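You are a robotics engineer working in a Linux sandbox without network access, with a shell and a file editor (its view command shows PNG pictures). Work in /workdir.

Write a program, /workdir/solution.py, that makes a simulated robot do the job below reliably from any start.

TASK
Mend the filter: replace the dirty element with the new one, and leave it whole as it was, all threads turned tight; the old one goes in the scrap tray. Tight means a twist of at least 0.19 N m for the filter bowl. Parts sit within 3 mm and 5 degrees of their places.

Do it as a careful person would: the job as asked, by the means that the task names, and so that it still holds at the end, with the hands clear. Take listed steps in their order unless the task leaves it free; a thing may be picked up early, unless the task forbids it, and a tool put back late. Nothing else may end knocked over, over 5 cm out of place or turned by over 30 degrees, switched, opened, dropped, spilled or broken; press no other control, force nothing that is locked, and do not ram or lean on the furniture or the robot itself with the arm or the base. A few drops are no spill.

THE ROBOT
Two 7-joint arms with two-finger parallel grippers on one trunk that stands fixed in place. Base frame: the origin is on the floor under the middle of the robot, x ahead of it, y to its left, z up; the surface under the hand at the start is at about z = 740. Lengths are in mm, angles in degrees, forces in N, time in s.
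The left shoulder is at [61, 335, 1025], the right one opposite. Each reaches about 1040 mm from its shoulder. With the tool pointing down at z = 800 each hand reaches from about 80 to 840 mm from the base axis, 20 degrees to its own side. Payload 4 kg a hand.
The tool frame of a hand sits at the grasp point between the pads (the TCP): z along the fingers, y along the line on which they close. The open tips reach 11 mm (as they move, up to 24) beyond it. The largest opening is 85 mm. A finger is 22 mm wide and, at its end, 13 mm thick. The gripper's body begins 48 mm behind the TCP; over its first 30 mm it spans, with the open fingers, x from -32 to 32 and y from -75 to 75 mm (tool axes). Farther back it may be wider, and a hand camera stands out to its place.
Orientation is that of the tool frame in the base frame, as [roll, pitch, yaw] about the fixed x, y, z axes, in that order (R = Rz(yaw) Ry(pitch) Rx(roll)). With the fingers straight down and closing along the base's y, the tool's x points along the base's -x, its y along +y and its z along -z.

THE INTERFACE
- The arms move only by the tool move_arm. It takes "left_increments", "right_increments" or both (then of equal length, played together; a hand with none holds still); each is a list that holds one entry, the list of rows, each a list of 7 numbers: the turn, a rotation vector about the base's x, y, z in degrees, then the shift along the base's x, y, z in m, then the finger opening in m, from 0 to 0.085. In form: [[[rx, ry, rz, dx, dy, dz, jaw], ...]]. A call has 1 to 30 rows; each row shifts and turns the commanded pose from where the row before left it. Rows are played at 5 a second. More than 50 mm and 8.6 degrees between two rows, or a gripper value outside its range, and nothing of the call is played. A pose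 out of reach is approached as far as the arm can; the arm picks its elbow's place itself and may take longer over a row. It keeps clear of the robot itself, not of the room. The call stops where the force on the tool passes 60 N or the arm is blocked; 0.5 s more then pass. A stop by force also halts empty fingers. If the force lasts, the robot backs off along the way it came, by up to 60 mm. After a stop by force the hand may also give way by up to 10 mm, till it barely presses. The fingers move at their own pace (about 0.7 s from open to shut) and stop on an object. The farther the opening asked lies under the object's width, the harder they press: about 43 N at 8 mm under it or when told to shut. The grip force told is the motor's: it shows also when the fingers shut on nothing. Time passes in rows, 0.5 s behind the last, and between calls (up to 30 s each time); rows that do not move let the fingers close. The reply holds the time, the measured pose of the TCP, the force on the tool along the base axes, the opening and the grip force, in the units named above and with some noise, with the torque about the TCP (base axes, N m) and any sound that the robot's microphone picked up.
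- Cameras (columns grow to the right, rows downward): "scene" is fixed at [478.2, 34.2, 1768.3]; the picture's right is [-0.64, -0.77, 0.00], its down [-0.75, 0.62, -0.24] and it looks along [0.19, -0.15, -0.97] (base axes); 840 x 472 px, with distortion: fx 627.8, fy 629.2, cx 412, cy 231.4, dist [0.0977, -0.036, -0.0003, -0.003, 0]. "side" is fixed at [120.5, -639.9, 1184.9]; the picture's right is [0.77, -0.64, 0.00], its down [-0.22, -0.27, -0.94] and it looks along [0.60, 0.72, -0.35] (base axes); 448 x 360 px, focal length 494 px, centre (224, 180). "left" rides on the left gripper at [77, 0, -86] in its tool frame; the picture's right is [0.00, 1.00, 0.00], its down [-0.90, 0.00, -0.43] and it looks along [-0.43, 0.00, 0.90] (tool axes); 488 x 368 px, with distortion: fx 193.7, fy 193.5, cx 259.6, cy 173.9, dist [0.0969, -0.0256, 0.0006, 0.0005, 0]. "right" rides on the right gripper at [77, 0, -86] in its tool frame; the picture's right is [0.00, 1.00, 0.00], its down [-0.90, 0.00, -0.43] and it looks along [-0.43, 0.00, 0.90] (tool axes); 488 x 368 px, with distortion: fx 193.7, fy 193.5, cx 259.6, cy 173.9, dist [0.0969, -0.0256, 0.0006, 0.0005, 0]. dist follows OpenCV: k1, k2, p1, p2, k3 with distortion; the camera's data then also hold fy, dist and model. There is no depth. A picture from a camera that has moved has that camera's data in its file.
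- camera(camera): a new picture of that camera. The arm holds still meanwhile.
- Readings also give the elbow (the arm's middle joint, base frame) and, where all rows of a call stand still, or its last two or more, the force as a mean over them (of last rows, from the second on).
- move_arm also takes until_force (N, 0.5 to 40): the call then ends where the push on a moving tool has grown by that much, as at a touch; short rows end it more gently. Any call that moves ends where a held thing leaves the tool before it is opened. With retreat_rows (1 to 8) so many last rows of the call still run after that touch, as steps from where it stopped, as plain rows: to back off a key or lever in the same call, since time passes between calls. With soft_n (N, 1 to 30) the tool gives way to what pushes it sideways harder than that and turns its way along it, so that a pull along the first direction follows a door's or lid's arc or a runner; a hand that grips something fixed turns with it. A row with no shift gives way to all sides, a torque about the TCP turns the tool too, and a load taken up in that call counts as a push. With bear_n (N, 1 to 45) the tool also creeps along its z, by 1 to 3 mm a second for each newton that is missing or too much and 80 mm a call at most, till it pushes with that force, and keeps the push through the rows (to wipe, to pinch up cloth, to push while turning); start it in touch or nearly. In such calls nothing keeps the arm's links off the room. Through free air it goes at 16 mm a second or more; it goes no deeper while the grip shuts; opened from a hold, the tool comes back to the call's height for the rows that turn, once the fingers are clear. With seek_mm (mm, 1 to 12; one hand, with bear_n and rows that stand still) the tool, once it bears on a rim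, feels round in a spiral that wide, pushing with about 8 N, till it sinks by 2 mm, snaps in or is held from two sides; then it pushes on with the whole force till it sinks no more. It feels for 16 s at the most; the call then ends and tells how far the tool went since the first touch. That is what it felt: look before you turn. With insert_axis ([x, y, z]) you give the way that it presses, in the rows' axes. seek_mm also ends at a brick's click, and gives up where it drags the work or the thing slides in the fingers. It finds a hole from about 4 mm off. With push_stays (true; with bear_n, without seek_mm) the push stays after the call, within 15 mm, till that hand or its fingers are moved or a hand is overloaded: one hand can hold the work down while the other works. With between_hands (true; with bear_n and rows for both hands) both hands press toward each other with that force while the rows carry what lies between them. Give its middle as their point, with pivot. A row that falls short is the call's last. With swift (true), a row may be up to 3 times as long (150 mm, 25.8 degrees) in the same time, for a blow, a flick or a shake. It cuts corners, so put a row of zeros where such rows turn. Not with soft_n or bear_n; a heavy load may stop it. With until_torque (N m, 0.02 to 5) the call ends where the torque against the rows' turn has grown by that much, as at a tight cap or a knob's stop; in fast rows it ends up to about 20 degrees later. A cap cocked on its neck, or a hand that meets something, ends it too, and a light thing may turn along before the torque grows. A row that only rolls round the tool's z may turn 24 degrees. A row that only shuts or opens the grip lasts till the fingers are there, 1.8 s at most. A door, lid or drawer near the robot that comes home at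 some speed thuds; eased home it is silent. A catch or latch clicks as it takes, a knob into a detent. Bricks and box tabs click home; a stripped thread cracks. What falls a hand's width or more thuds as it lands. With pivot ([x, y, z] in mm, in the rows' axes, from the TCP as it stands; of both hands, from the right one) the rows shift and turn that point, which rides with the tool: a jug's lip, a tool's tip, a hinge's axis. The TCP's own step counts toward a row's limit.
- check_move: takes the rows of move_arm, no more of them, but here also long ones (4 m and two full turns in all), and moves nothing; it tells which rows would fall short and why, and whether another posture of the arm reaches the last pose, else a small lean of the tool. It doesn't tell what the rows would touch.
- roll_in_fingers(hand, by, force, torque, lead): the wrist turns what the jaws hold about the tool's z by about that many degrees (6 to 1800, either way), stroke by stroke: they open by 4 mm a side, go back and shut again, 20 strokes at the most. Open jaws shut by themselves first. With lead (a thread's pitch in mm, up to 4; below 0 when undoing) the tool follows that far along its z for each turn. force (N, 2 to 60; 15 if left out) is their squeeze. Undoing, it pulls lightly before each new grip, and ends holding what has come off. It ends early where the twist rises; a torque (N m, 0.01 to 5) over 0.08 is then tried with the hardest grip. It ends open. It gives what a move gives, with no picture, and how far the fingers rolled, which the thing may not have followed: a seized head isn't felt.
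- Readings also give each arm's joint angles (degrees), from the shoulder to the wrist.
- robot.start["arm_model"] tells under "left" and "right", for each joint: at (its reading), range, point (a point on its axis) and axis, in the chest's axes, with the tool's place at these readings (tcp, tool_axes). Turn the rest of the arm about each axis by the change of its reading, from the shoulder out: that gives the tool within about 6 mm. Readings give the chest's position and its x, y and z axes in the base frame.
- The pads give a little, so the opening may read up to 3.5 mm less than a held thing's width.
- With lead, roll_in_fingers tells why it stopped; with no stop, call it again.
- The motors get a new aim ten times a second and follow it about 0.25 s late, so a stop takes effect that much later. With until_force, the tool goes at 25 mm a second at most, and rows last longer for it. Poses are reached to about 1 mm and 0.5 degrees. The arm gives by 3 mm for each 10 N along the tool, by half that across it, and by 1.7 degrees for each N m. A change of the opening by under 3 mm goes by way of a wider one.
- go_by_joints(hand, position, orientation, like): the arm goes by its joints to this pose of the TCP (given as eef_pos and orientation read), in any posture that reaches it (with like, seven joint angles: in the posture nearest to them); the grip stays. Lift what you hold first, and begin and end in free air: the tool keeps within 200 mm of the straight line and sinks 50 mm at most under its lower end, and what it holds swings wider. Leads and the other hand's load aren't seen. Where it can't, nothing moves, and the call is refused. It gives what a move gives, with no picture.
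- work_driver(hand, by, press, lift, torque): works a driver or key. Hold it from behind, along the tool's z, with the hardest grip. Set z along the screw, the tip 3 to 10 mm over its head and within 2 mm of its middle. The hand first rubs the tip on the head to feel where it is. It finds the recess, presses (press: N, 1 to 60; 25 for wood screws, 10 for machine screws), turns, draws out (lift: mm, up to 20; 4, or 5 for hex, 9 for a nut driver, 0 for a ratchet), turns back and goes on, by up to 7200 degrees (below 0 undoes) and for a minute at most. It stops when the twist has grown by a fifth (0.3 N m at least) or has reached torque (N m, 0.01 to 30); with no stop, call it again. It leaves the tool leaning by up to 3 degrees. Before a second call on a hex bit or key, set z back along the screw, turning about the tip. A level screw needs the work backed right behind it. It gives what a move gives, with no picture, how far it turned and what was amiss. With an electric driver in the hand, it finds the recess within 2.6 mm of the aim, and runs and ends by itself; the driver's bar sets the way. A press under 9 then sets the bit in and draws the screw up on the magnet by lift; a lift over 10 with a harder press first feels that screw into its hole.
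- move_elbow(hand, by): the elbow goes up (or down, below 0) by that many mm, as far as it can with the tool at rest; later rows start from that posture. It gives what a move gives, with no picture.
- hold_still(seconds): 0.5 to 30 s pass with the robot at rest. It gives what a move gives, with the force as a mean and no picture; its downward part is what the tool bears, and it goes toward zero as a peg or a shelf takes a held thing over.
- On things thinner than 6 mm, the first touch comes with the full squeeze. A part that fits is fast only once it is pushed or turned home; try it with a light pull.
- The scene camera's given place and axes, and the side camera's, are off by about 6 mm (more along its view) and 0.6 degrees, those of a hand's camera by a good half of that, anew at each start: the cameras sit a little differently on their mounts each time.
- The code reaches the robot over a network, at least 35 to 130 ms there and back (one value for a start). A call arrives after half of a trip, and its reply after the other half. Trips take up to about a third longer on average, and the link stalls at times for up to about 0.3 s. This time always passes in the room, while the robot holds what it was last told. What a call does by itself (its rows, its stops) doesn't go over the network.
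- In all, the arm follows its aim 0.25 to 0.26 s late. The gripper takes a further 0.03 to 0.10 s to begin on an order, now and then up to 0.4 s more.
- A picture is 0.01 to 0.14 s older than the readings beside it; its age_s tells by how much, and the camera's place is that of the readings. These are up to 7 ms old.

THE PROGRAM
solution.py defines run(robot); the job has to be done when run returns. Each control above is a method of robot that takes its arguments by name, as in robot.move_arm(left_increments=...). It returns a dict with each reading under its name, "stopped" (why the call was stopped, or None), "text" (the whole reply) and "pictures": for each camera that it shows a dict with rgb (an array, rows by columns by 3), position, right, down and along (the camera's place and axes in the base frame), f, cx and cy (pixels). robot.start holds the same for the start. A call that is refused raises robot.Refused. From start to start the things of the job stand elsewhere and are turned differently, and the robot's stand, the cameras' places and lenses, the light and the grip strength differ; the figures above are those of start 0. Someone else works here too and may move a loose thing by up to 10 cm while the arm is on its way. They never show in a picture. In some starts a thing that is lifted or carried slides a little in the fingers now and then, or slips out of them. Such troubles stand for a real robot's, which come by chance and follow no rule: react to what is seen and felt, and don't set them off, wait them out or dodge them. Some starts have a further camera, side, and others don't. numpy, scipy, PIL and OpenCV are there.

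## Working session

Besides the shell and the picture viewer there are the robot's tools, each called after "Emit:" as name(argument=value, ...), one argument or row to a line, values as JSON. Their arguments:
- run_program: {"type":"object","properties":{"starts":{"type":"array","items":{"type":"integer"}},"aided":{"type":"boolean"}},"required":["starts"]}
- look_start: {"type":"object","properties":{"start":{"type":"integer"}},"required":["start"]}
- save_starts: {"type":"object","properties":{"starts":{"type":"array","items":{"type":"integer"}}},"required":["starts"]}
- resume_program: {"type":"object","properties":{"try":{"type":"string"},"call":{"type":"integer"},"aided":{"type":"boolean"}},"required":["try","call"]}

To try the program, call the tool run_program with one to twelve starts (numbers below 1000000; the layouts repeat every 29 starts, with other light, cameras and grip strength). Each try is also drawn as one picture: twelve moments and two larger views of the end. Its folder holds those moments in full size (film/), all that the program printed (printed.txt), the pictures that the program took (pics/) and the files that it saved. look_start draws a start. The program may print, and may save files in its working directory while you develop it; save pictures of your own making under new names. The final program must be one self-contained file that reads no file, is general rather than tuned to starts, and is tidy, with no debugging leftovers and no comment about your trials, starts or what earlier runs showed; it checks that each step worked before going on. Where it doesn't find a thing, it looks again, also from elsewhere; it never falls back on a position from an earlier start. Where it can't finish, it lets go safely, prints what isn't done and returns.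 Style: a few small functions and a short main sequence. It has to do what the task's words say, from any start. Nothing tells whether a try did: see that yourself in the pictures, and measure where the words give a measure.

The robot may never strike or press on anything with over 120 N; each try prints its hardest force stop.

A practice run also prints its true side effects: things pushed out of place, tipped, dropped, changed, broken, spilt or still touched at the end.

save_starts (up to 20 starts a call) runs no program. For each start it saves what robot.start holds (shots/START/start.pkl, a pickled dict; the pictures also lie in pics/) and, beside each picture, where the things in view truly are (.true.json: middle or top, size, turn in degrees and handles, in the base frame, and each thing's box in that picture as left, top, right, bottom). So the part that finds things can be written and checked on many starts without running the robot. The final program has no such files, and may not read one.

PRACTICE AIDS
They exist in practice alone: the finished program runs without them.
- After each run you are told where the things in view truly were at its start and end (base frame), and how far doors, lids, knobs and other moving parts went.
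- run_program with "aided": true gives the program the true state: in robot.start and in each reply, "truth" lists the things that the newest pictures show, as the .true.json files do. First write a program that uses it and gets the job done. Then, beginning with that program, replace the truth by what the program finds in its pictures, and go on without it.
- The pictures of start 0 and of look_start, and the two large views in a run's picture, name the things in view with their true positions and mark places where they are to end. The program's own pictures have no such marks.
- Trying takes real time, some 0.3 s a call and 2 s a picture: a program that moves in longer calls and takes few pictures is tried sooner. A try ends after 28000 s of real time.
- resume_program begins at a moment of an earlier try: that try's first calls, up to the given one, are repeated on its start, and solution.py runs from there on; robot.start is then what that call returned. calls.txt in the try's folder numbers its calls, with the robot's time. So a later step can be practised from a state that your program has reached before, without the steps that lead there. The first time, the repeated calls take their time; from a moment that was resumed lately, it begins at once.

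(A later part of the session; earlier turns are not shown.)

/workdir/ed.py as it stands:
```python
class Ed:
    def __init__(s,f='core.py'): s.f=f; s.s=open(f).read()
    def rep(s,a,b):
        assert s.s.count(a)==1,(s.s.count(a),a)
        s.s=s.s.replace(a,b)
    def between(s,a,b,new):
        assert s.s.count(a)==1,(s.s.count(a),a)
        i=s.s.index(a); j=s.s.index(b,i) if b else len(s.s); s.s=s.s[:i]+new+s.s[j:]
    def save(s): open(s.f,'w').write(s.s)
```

View /workdir/v/a.png

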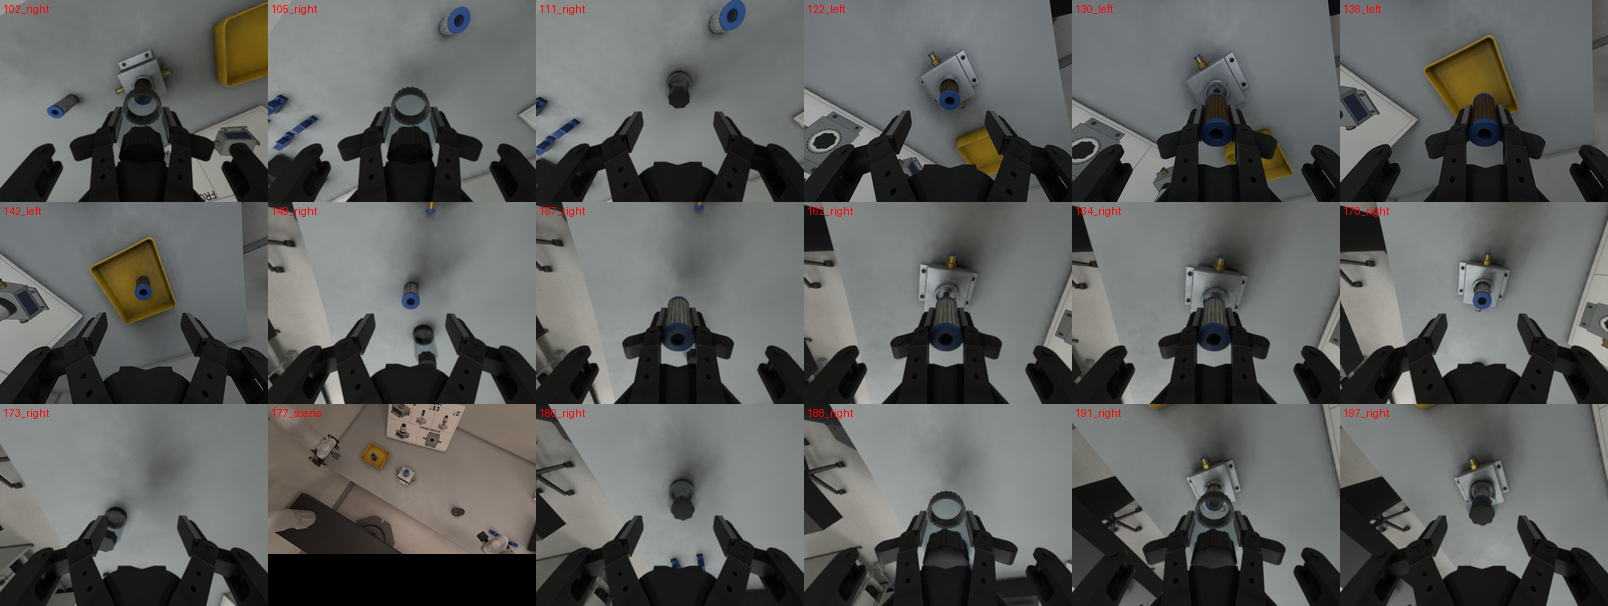

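View /workdir/v/b.png

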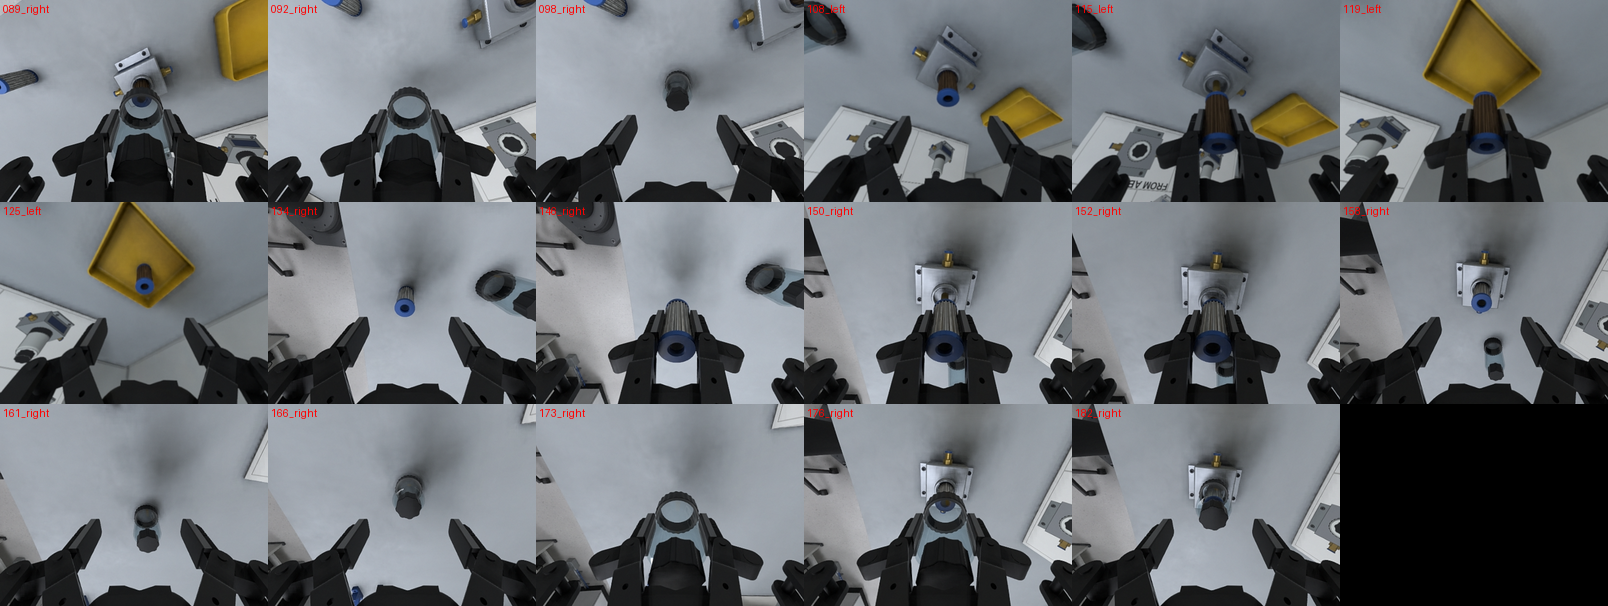

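View /workdir/v/c.png

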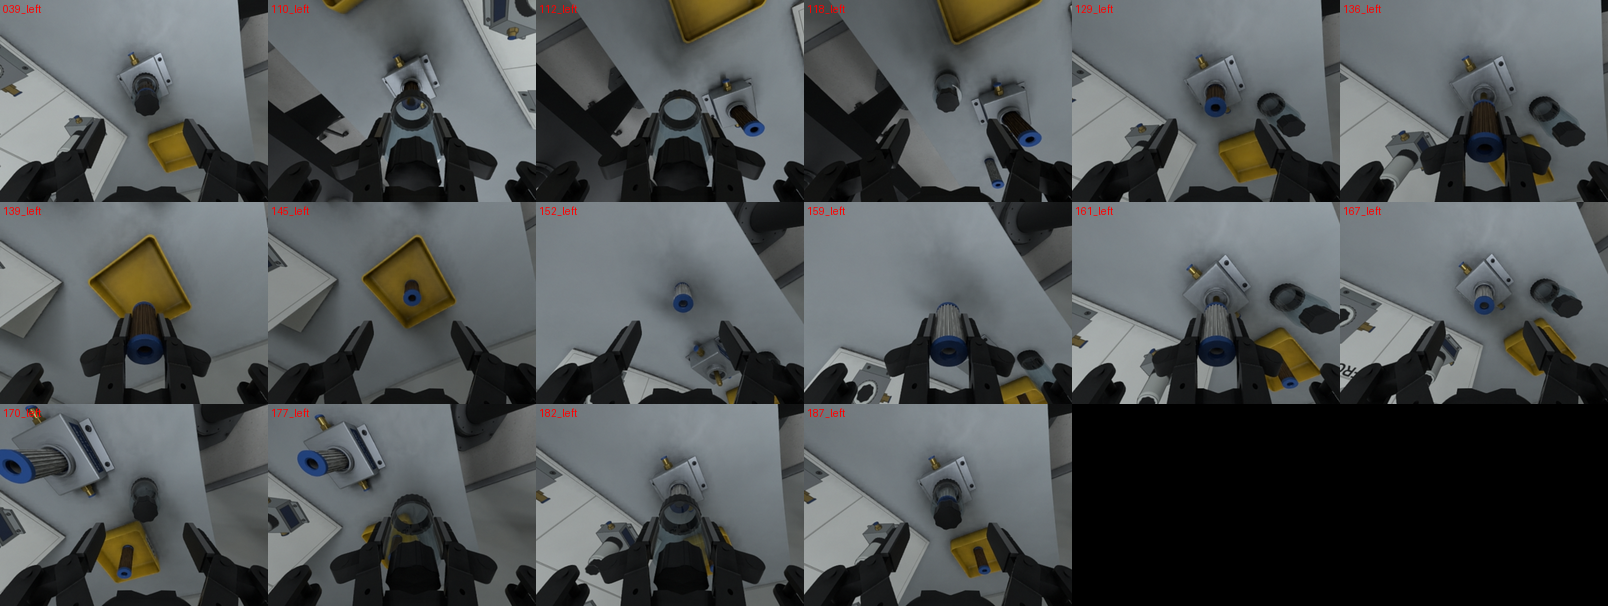

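View /workdir/v/d.png

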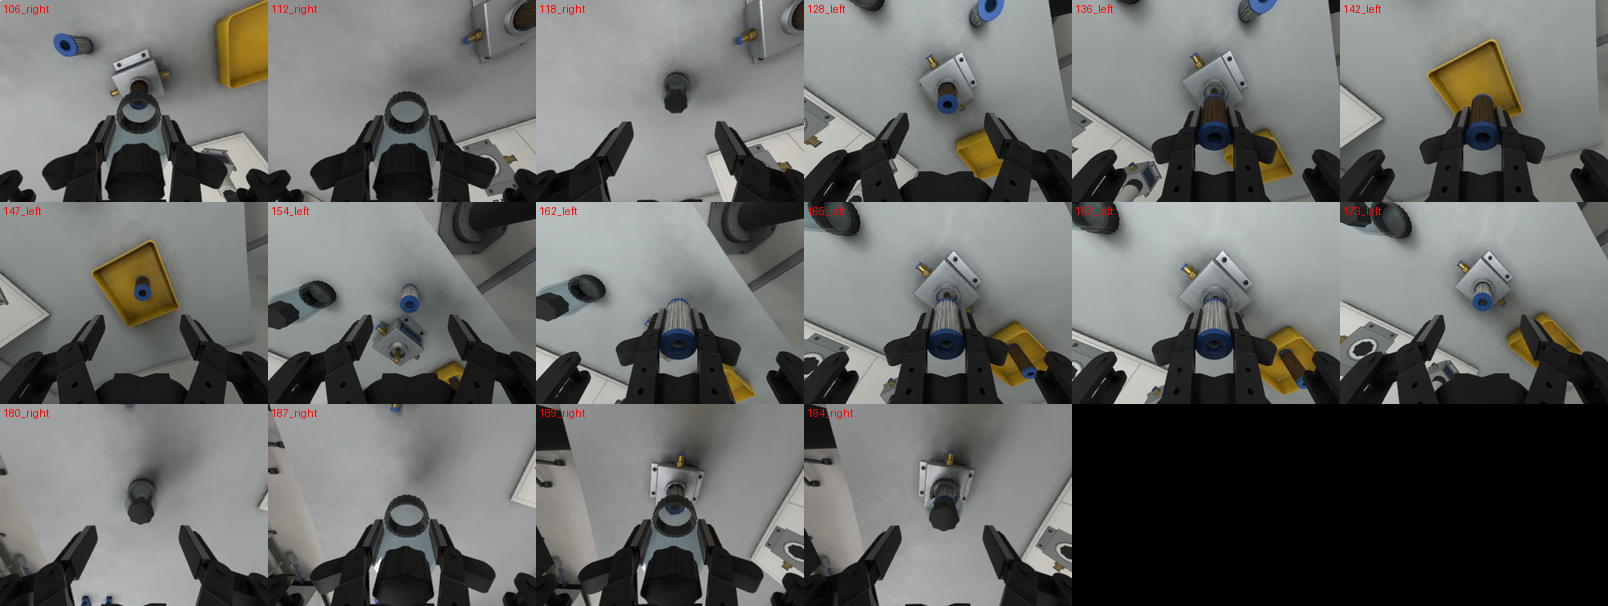

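```bash
cd /workdir && ls; ls runs | sed 's/_start.*//' | sort | uniq -c | tr '\n' ' '; echo; grep -il "crack" runs/*/log.txt runs/*/printed.txt 2>/dev/null | head; f=$(ls -d runs/024_* | head -1); tail -45 $f/log.txt | cut -c1-200
```

```text
core.py
core_v1.py
core_v2.py
core_v3.py
core_v4.py
core_v5.py
d1.py
d2.py
dbg.py
dims.py
e1.py
e10.py
e2.py
e3.py
e4.py
e5.py
e6.py
e7.py
e8.py
e9.py
ed.py
h1.py
hs.py
lib.py
log.txt
mk.sh
mkres.py
mont.py
moved.py
o1
o2
ov.py
p1.py
pics
res.pkl
res.py
runs
sheet.py
shots
slips.py
solution.py
st.py
start0
summ.py
summ2.py
t1.py
t2.py
t3.py
t4.py
t5.py
t6.py
t7.py
t8.py
th.py
th2.py
th3.py
tp.py
ts1.py
v
view.py
vis.py
vis0.py
vt.py
      1 003       1 004       1 005       1 006       1 007       1 008       1 009       4 010       6 011      12 012      10 013       3 014       1 015       6 016       6 017       8 018       8 019       6 020      12 021       6 022       1 023       5 024      12 025 
#301 r t=561.7 n=3 p=[635.3,-39.4,830.4] F=[-0.8,-0.1,-0.3] Mz=0.0 w=68.9 j=[10,64,-47,54,43,76,109] el=-270 
#302 r t=563.1 n=2 p=[635.2,-40.0,830.8] F=[0.4,-1.1,0.4] Mz=0.01 w=51.5 j=[10,64,-47,54,43,76,109] el=-270 
#303 r t=564.2 n=2 p=[635.2,-40.0,830.8] F=[0.8,-0.8,-0.1] Mz=0.02 w=51.5 j=[10,64,-47,54,43,76,109] el=-272 stopped in row 2 (right hand): the force on the tool changed by as much as 
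#304 r t=565.0 n=1 p=[635.2,-40.0,830.8] F=[-0.1,-0.4,2.8] Mz=0.03 w=51.5 j=[10,64,-47,54,43,76,109] el=-272 
#305 r t=569.0 n=15 p=[635.0,-39.9,829.6] F=[-2.2,-0.7,2.6] Mz=0.04 w=51.5 j=[48,65,59,56,-52,81,-69] el=-48 
#306 r t=570.6 n=2 p=[635.0,-39.9,829.7] F=[0.1,0.0,0.1] Mz=-0.01 w=68.2 j=[48,65,59,56,-52,80,-69] el=-49 
#307 r t=574.6 n=11 p=[635.4,-40.5,827.6] F=[-0.8,-0.1,0.1] Mz=0.05 w=68.2 j=[8,67,-55,54,50,78,106] el=-284 
#308 r t=575.8 n=3 p=[635.3,-40.5,829.9] F=[0.1,0.3,-0.4] Mz=-0.02 w=68.2 j=[8,67,-55,54,50,79,107] el=-282 
#309 r t=577.2 n=2 p=[634.9,-40.4,830.2] F=[-0.2,-0.1,-0.1] Mz=0.01 w=52.2 j=[8,67,-55,54,50,79,107] el=-282 
#310 r t=581.2 n=15 p=[634.9,-40.0,829.0] F=[-1.4,-1.2,0.3] Mz=-0.06 w=52.2 j=[45,62,48,56,-43,77,-73] el=-74 
#311 r t=582.6 n=2 p=[635.0,-40.0,829.0] F=[0.2,-0.1,-0.3] Mz=-0.01 w=68.0 j=[45,62,48,56,-43,77,-73] el=-74 
#312 r t=586.5 n=10 p=[635.0,-40.1,829.0] F=[0.7,-0.5,-0.8] Mz=0.02 w=68.0 j=[8,67,-56,54,51,79,107] el=-286 
#313 r t=587.7 n=3 p=[635.1,-39.9,830.0] F=[-0.5,-0.7,1.0] Mz=0.02 w=68.0 j=[8,67,-56,54,51,79,106] el=-283 
#314 r t=589.7 n=2 p=[635.5,-40.3,830.1] F=[-0.5,-0.1,-0.3] Mz=-0.02 w=51.5 j=[8,67,-56,54,51,79,107] el=-284 
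#315 r t=593.7 n=15 p=[635.0,-39.7,828.6] F=[-3.7,-0.1,-0.4] Mz=-0.01 w=51.5 j=[43,62,44,56,-39,76,-74] el=-81 
#316 r t=594.9 n=2 p=[636.2,-40.4,828.6] F=[-0.5,0.3,0.0] Mz=-0.01 w=68.6 j=[43,62,44,56,-39,76,-74] el=-82 
#317 r t=598.9 n=10 p=[635.4,-40.6,828.6] F=[0.6,0.5,-0.7] Mz=-0.02 w=68.2 j=[9,66,-52,54,48,77,108] el=-279 
#318 r t=600.1 n=3 p=[635.6,-40.9,830.3] F=[-0.2,0.3,0.4] Mz=0.04 w=68.7 j=[9,66,-52,54,47,78,108] el=-282 
#319 r t=601.8 n=2 p=[635.8,-40.6,830.6] F=[0.3,-0.7,-0.5] Mz=0.0 w=52.2 j=[9,66,-52,54,47,78,108] el=-279 
#320 r t=605.8 n=15 p=[634.7,-39.5,829.2] F=[-4.1,-2.2,0.3] Mz=0.01 w=52.2 j=[45,63,51,56,-45,78,-72] el=-67 
#321 r t=607.9 n=2 p=[634.7,-39.4,829.2] F=[0.2,-0.6,0.1] Mz=0.0 w=67.8 j=[45,63,50,56,-45,78,-72] el=-71 
#322 r t=611.8 n=10 p=[635.2,-40.9,829.0] F=[-0.5,0.6,-0.1] Mz=-0.04 w=67.8 j=[8,66,-53,54,48,78,108] el=-281 
#323 r t=613.0 n=3 p=[635.1,-40.9,829.6] F=[0.9,0.8,-0.2] Mz=-0.02 w=67.8 j=[9,66,-53,54,48,78,107] el=-281 
#324 r t=614.5 n=2 p=[635.4,-40.4,829.9] F=[1.0,0.5,0.8] Mz=-0.02 w=51.5 j=[9,66,-53,54,48,78,108] el=-280 
#325 r t=617.9 n=15 p=[634.7,-40.2,829.2] F=[-0.5,0.7,-0.4] Mz=-0.28 w=51.5 j=[35,57,21,56,-18,69,-29] el=-131 stopped in row 13 (right hand): the torque grew by the amount asked; the co
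#326 r t=619.1 n=3 p=[634.7,-40.2,829.1] F=[-0.5,-1.4,-0.1] Mz=0.25 w=51.5 j=[35,57,21,56,-18,69,-29] el=-131 
#327 r t=620.3 n=3 p=[634.7,-40.2,829.1] F=[-0.3,-0.2,-0.2] Mz=0.29 w=51.5 j=[35,57,21,56,-18,70,-31] el=-129 
#328 r t=621.5 n=3 p=[634.7,-40.2,829.1] F=[-0.8,-0.1,0.1] Mz=0.26 w=51.5 j=[35,57,21,56,-19,70,-32] el=-130 
#329 r t=622.8 n=3 p=[634.7,-40.2,829.1] F=[-0.7,-1.5,0.1] Mz=0.3 w=51.5 j=[36,58,22,56,-19,70,-34] el=-126 
#330 r t=624.7 n=3 p=[634.7,-40.2,829.1] F=[-0.4,0.1,-0.1] Mz=0.3 w=51.5 j=[36,58,22,56,-19,70,-35] el=-128 
#331 r t=626.0 n=3 p=[634.7,-40.1,829.1] F=[-0.7,0.5,0.2] Mz=0.27 w=51.5 j=[36,58,22,56,-20,70,-36] el=-128 
#332 r t=627.2 n=3 p=[634.7,-40.1,829.1] F=[-0.2,-1.0,0.3] Mz=0.36 w=51.5 j=[36,58,23,56,-20,70,-38] el=-127 
#333 r t=628.4 n=3 p=[634.7,-40.1,829.1] F=[0.5,-0.6,1.5] Mz=0.36 w=51.5 j=[36,58,23,56,-20,70,-39] el=-126 
#334 r t=629.6 n=3 p=[635.0,-40.3,829.1] F=[0.5,-0.7,0.3] Mz=0.39 w=51.5 j=[36,58,23,56,-20,70,-40] el=-126 
#335 r t=630.9 n=3 p=[635.6,-40.4,829.2] F=[1.8,-0.9,-0.1] Mz=0.28 w=51.1 j=[36,58,23,56,-21,70,-42] el=-126 
#336 r t=632.1 n=3 p=[636.0,-40.7,829.2] F=[3.7,-1.8,0.1] Mz=0.39 w=51.1 j=[36,58,24,56,-21,70,-43] el=-124 
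#337 r t=633.3 n=3 p=[635.5,-40.4,829.3] F=[4.8,-1.4,0.3] Mz=0.43 w=50.6 j=[36,58,24,56,-21,70,-44] el=-124 
#338 r t=634.5 n=3 p=[635.2,-40.3,829.3] F=[1.9,-1.9,0.1] Mz=0.79 w=50.4 j=[36,58,24,56,-21,70,-45] el=-124 
#339 r t=636.7 n=2 p=[634.2,-40.3,828.4] F=[0.1,-1.1,-0.1] Mz=-0.01 w=72.8 j=[37,58,24,56,-22,70,-46] el=-122 
#340 r t=638.1 n=4 p=[634.5,-38.4,900.3] F=[-0.1,0.3,0.5] Mz=0.0 w=72.8 j=[36,54,25,50,-20,79,-48] el=-135 
#341 r t=639.3 n=2 p=[634.5,-38.3,900.2] F=[-0.3,-0.6,0.1] Mz=-0.01 w=84.8 j=[36,54,25,50,-20,79,-48] el=-135 
  > screw_down -> True  cpu 0.2
#342 r t=640.4 n=2 p=[634.5,-38.3,900.2] F=[-0.2,0.0,0.1] Mz=0.03 w=84.8 j=[36,54,25,50,-20,79,-48] el=-135 
#343 r t=643.0 n=10 p=[459.3,-366.9,979.6] F=[0.5,1.0,0.7] Mz=0.0 w=84.8 j=[6,16,15,100,-5,64,44] el=-322 
#344 r t=644.8 n=6 p=[389.9,-498.6,1011.4] F=[-0.4,0.1,0.4] Mz=0.02 w=84.8 j=[-22,11,6,101,-1,68,87] el=-368 
```

```bash
cd /workdir && cat dbg.py; cat mk.sh
```

```text
# ======== practice wrapper
import pickle, time, traceback, zlib
_LOG=open('log.txt','w',buffering=1)
def _log(*a): print(*a,file=_LOG)
def _f(x):
    if isinstance(x,Pose): return f"[{' '.join('%.1f'%v for v in x.foot)} t{tilt(x):.0f} h{bearing(x.axis):.0f}]"
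    if isinstance(x,Stance): return f"<{' '.join('%.0f'%v for v in x.tcp)} y{x.yaw:.0f} l{x.lean:.0f}>"
    if isinstance(x,Part): return x.name
    if isinstance(x,Arm): return x.side
    if hasattr(x,'__self__'): return x.__name__
    if isinstance(x,tuple): return '('+' '.join(_f(v) for v in x)+')'
    if isinstance(x,(float,np.floating)): return '%.2f'%x
    if x is None or isinstance(x,(bool,np.bool_,int)): return str(x)
    return ''
_S=dict(n=0,pics=0,truth={},clock=0,job=None,drops=0,forced=0)
_NAMES={'bowl':'filter bowl'}
def _tr(part):
    t=_S['truth'].get(_NAMES.get(part.name,part.name)); return t and (np.array(t['centre']),t['tilt'])
class _Robot:
    def __init__(s,robot): s.r=robot; s.start=robot.start; s.Refused=robot.Refused
    def camera(s,camera):
        r=s.r.camera(camera=camera); _S['n']+=1; _S['pics']+=1
        if 'truth' in r: _S['truth']={t['name']:t for t in r['truth'] if 'centre' in t}
        j=_S['job']; arm=[a for a in j.arms if a.side==camera]
        r2=dict(r); r2['state']=dict(seat=j.seat,shift=arm and arm[0].camera_shift,reply=arm and {k:v for k,v in arm[0].reply.items() if k!='pictures'})
        if SAVE: pickle.dump(r2,open(f"snap_{_S['pics']:02d}_{camera}_x.pkl",'wb'))
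        _log(f"#{_S['n']} pic {_S['pics']} {camera}"); return r
    def move_arm(s,**k):
        h='left' if 'left_increments' in k else 'right'
        k=_sabotage(s,h,k)
        r=s.r.move_arm(**k); _S['n']+=1; _S['clock']=r['clock']
        _log(f"#{_S['n']} {h[0]} t={r['clock']} n={len(k[h+'_increments'][0])} p={r[h+'_eef_pos']} F={r[h+'_contact_force']} Mz={r[h+'_moment'][2]} w={r[h+'_grip_width']} j={[round(v) for v in r[h+'_joint angles']]} el={r[h+'_elbow'][1]:.0f} {(r['stopped'] or '')[:75]}{'SHORT' if 'out of reach' in r['text'] else ''}".replace(', ',','))
        _S['el']=max(_S.get('el',0),r['left_elbow'][1]); _S['j2']=min(_S.get('j2',99),r[h+'_joint angles'][1])
        return r
    def move_elbow(s,**k):
        h=k['hand']; r=s.r.move_elbow(**k); _S['n']+=1
        _log(f"#{_S['n']} elbow t={r['clock']} p={r[h+'_eef_pos']} el={r[h+'_elbow']} j={[round(v) for v in r[h+'_joint angles']]} {r['stopped']}"); return r
DROP={}
def _sabotage(s,h,k):
    j=_S['job']; rows=k[h+'_increments'][0]
    if not DROP or j.arm.grip is None or len(rows)<5 or len(k)>1 or not any(abs(r[3])+abs(r[4])>.004 for r in rows): return k
    if 'rng' not in _S: _S['rng']=np.random.default_rng(zlib.crc32(s.start['pictures']['scene']['rgb'].tobytes())+SEED); _S['seen']=set()
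    key=_S['part']
    if key in _S['seen']: return k
    _S['seen'].add(key)
    if _S['rng'].random()>DROP.get(key,0): return k
    i=int(_S['rng'].integers(0,len(rows)-2)); rows=[list(r) for r in rows]
    for r in rows[i:i+2]: r[6]=(j.arm.read('grip_width')+14)/1000
    rows+=[[0]*7]*3; _log('!! SABOTAGE',key,i,len(rows)); print('drop',key,end='; ')
    return {h+'_increments':[rows[:30]]}
SEED=0
SAVE=True
def _wrap(cls,name,show=False):
    f=getattr(cls,name)
    def g(self,*a,**k):
        t=time.process_time()
        if name=='spot': _S['score']=0
        if name=='put': _S['part']=a[0].name.split()[0]+('2' if a[1]==self.on_filter and a[0] is BOWL else '')
        try: r=f(self,*a,**k)
        except Trouble as e:
            if not hasattr(e,'seen'): e.seen=1; _log('!! TROUBLE',name,e); print(f"#{_S['n']} {str(e).replace('the ','')[:24]}",end='; ')
            raise
        x=''
        if name=='spot' and _tr(a[1]): c,tl=_tr(a[1]); x=f" s={_S['score']:.2f} TRUE {c} t{tl}"+(f" err {(middle(a[1],r)-c).round(1)}" if r else '')
        if name=='watch':
            x=_f(self.held)+f" depth {self.grip.foot@-self.grip.axis:.1f}"
            if _tr(a[0]): c,tl=_tr(a[0]); x+=f" TRUE t{tl} err {(middle(a[0],self.held)-c).round(1)}"
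        _log('  >',name,*[_f(v) for v in a],'->',_f(r),x,'cpu %.1f'%(time.process_time()-t))
        return r
    g.__name__=name; setattr(cls,name,g)
for _n in 'spot plan pick put unscrew screw_down find_axis survey approach nudge fetch'.split(): _wrap(Job,_n)
for _n in ['watch']: _wrap(Arm,_n)
_bel=Job.belief
def _b(self,*a):
    r=_bel(self,*a); _S['score']=max(_S.get('score',0),r[0]); return r
Job.belief=_b
_init=Job.__init__
def _i(self,robot): _init(self,robot); _S['job']=self
Job.__init__=_i
_run=run
def run(robot):
    try: _run(_Robot(robot))
    except Exception: print(traceback.format_exc()[-900:])
    print(f"calls {_S['n']} pics {_S['pics']} t {_S['clock']} el {_S['el']:.0f} j2 {_S['j2']:.0f} cpu {time.process_time():.0f}")
#!/bin/bash
cat core.py "$@" > solution.py
```

```bash
cd /workdir && for i in 1 2 3 4 5 6 7 8 9 10; do echo "== e$i: $(wc -l < e$i.py) lines"; grep -n "moment\|torque" e$i.py | cut -c1-160 | head -6; done; for d in runs/00[3-9]*; do echo "== $d"; wc -l < $d/printed.txt; done
```

```text
== e1: 28 lines
== e2: 21 lines
== e3: 48 lines
== e4: 54 lines
== e5: 48 lines
== e6: 22 lines
4:    def st(tag): print(tag,'dxy',np.round(R.pos[:2]-c[:2],1),'z',R.pos[2],'F',np.round(R.force,1),'M',R.g('moment'),(R.r['stopped'] or '')[:60])
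== e7: 15 lines
4:    def st(tag): print(tag,'dxy',np.round(R.pos[:2]-c[:2],1),'z',R.pos[2],'yaw %.0f'%R.yaw,'F',np.round(R.force,1),'M',R.g('moment'),(R.r['stopped'] or '')[:7
9:        R.by([0,0,0],[0,0,-240],rstep=12,tail=0,bear_n=5,until_torque=0.15); st('turn'); tb()
14:        R.by([0,0,0],[0,0,-5],n=2); print('%.0f:%.2f'%(R.yaw,R.g('moment')[2]),[l for l in R.r['text'].split('\n') if not l.startswith(('left','right','chest
== e8: 117 lines
112:        if H.by([0,0,0],[0,0,-225],rstep=12,tail=0,bear_n=5,until_torque=0.15): break
115:        H.by([0,0,0],[0,0,-3],n=2); print('%.2f/%s'%(H.g('moment')[2],truth(robot.camera(camera=H.side))['filter bowl']['yaw']),end=' ')
116:        if H.g('moment')[2]>0.5: break
== e9: 129 lines
122:        st=H.by([0,0,-2*225/360],-225,rstep=15,tail=0,until_torque=0.2); tot+=hi-H.yaw
127:        H.by(turn=-3,n=2); print('%.2f'%(H.g('moment')[2]),end=' ')
128:        if H.g('moment')[2]>0.5: break
== e10: 19 lines
== runs/003_start4
65
== runs/004_start4
18
== runs/005_start4
38
== runs/006_start4
83
== runs/007_start4
0
== runs/008_start4
41
== runs/009_start4
13
```

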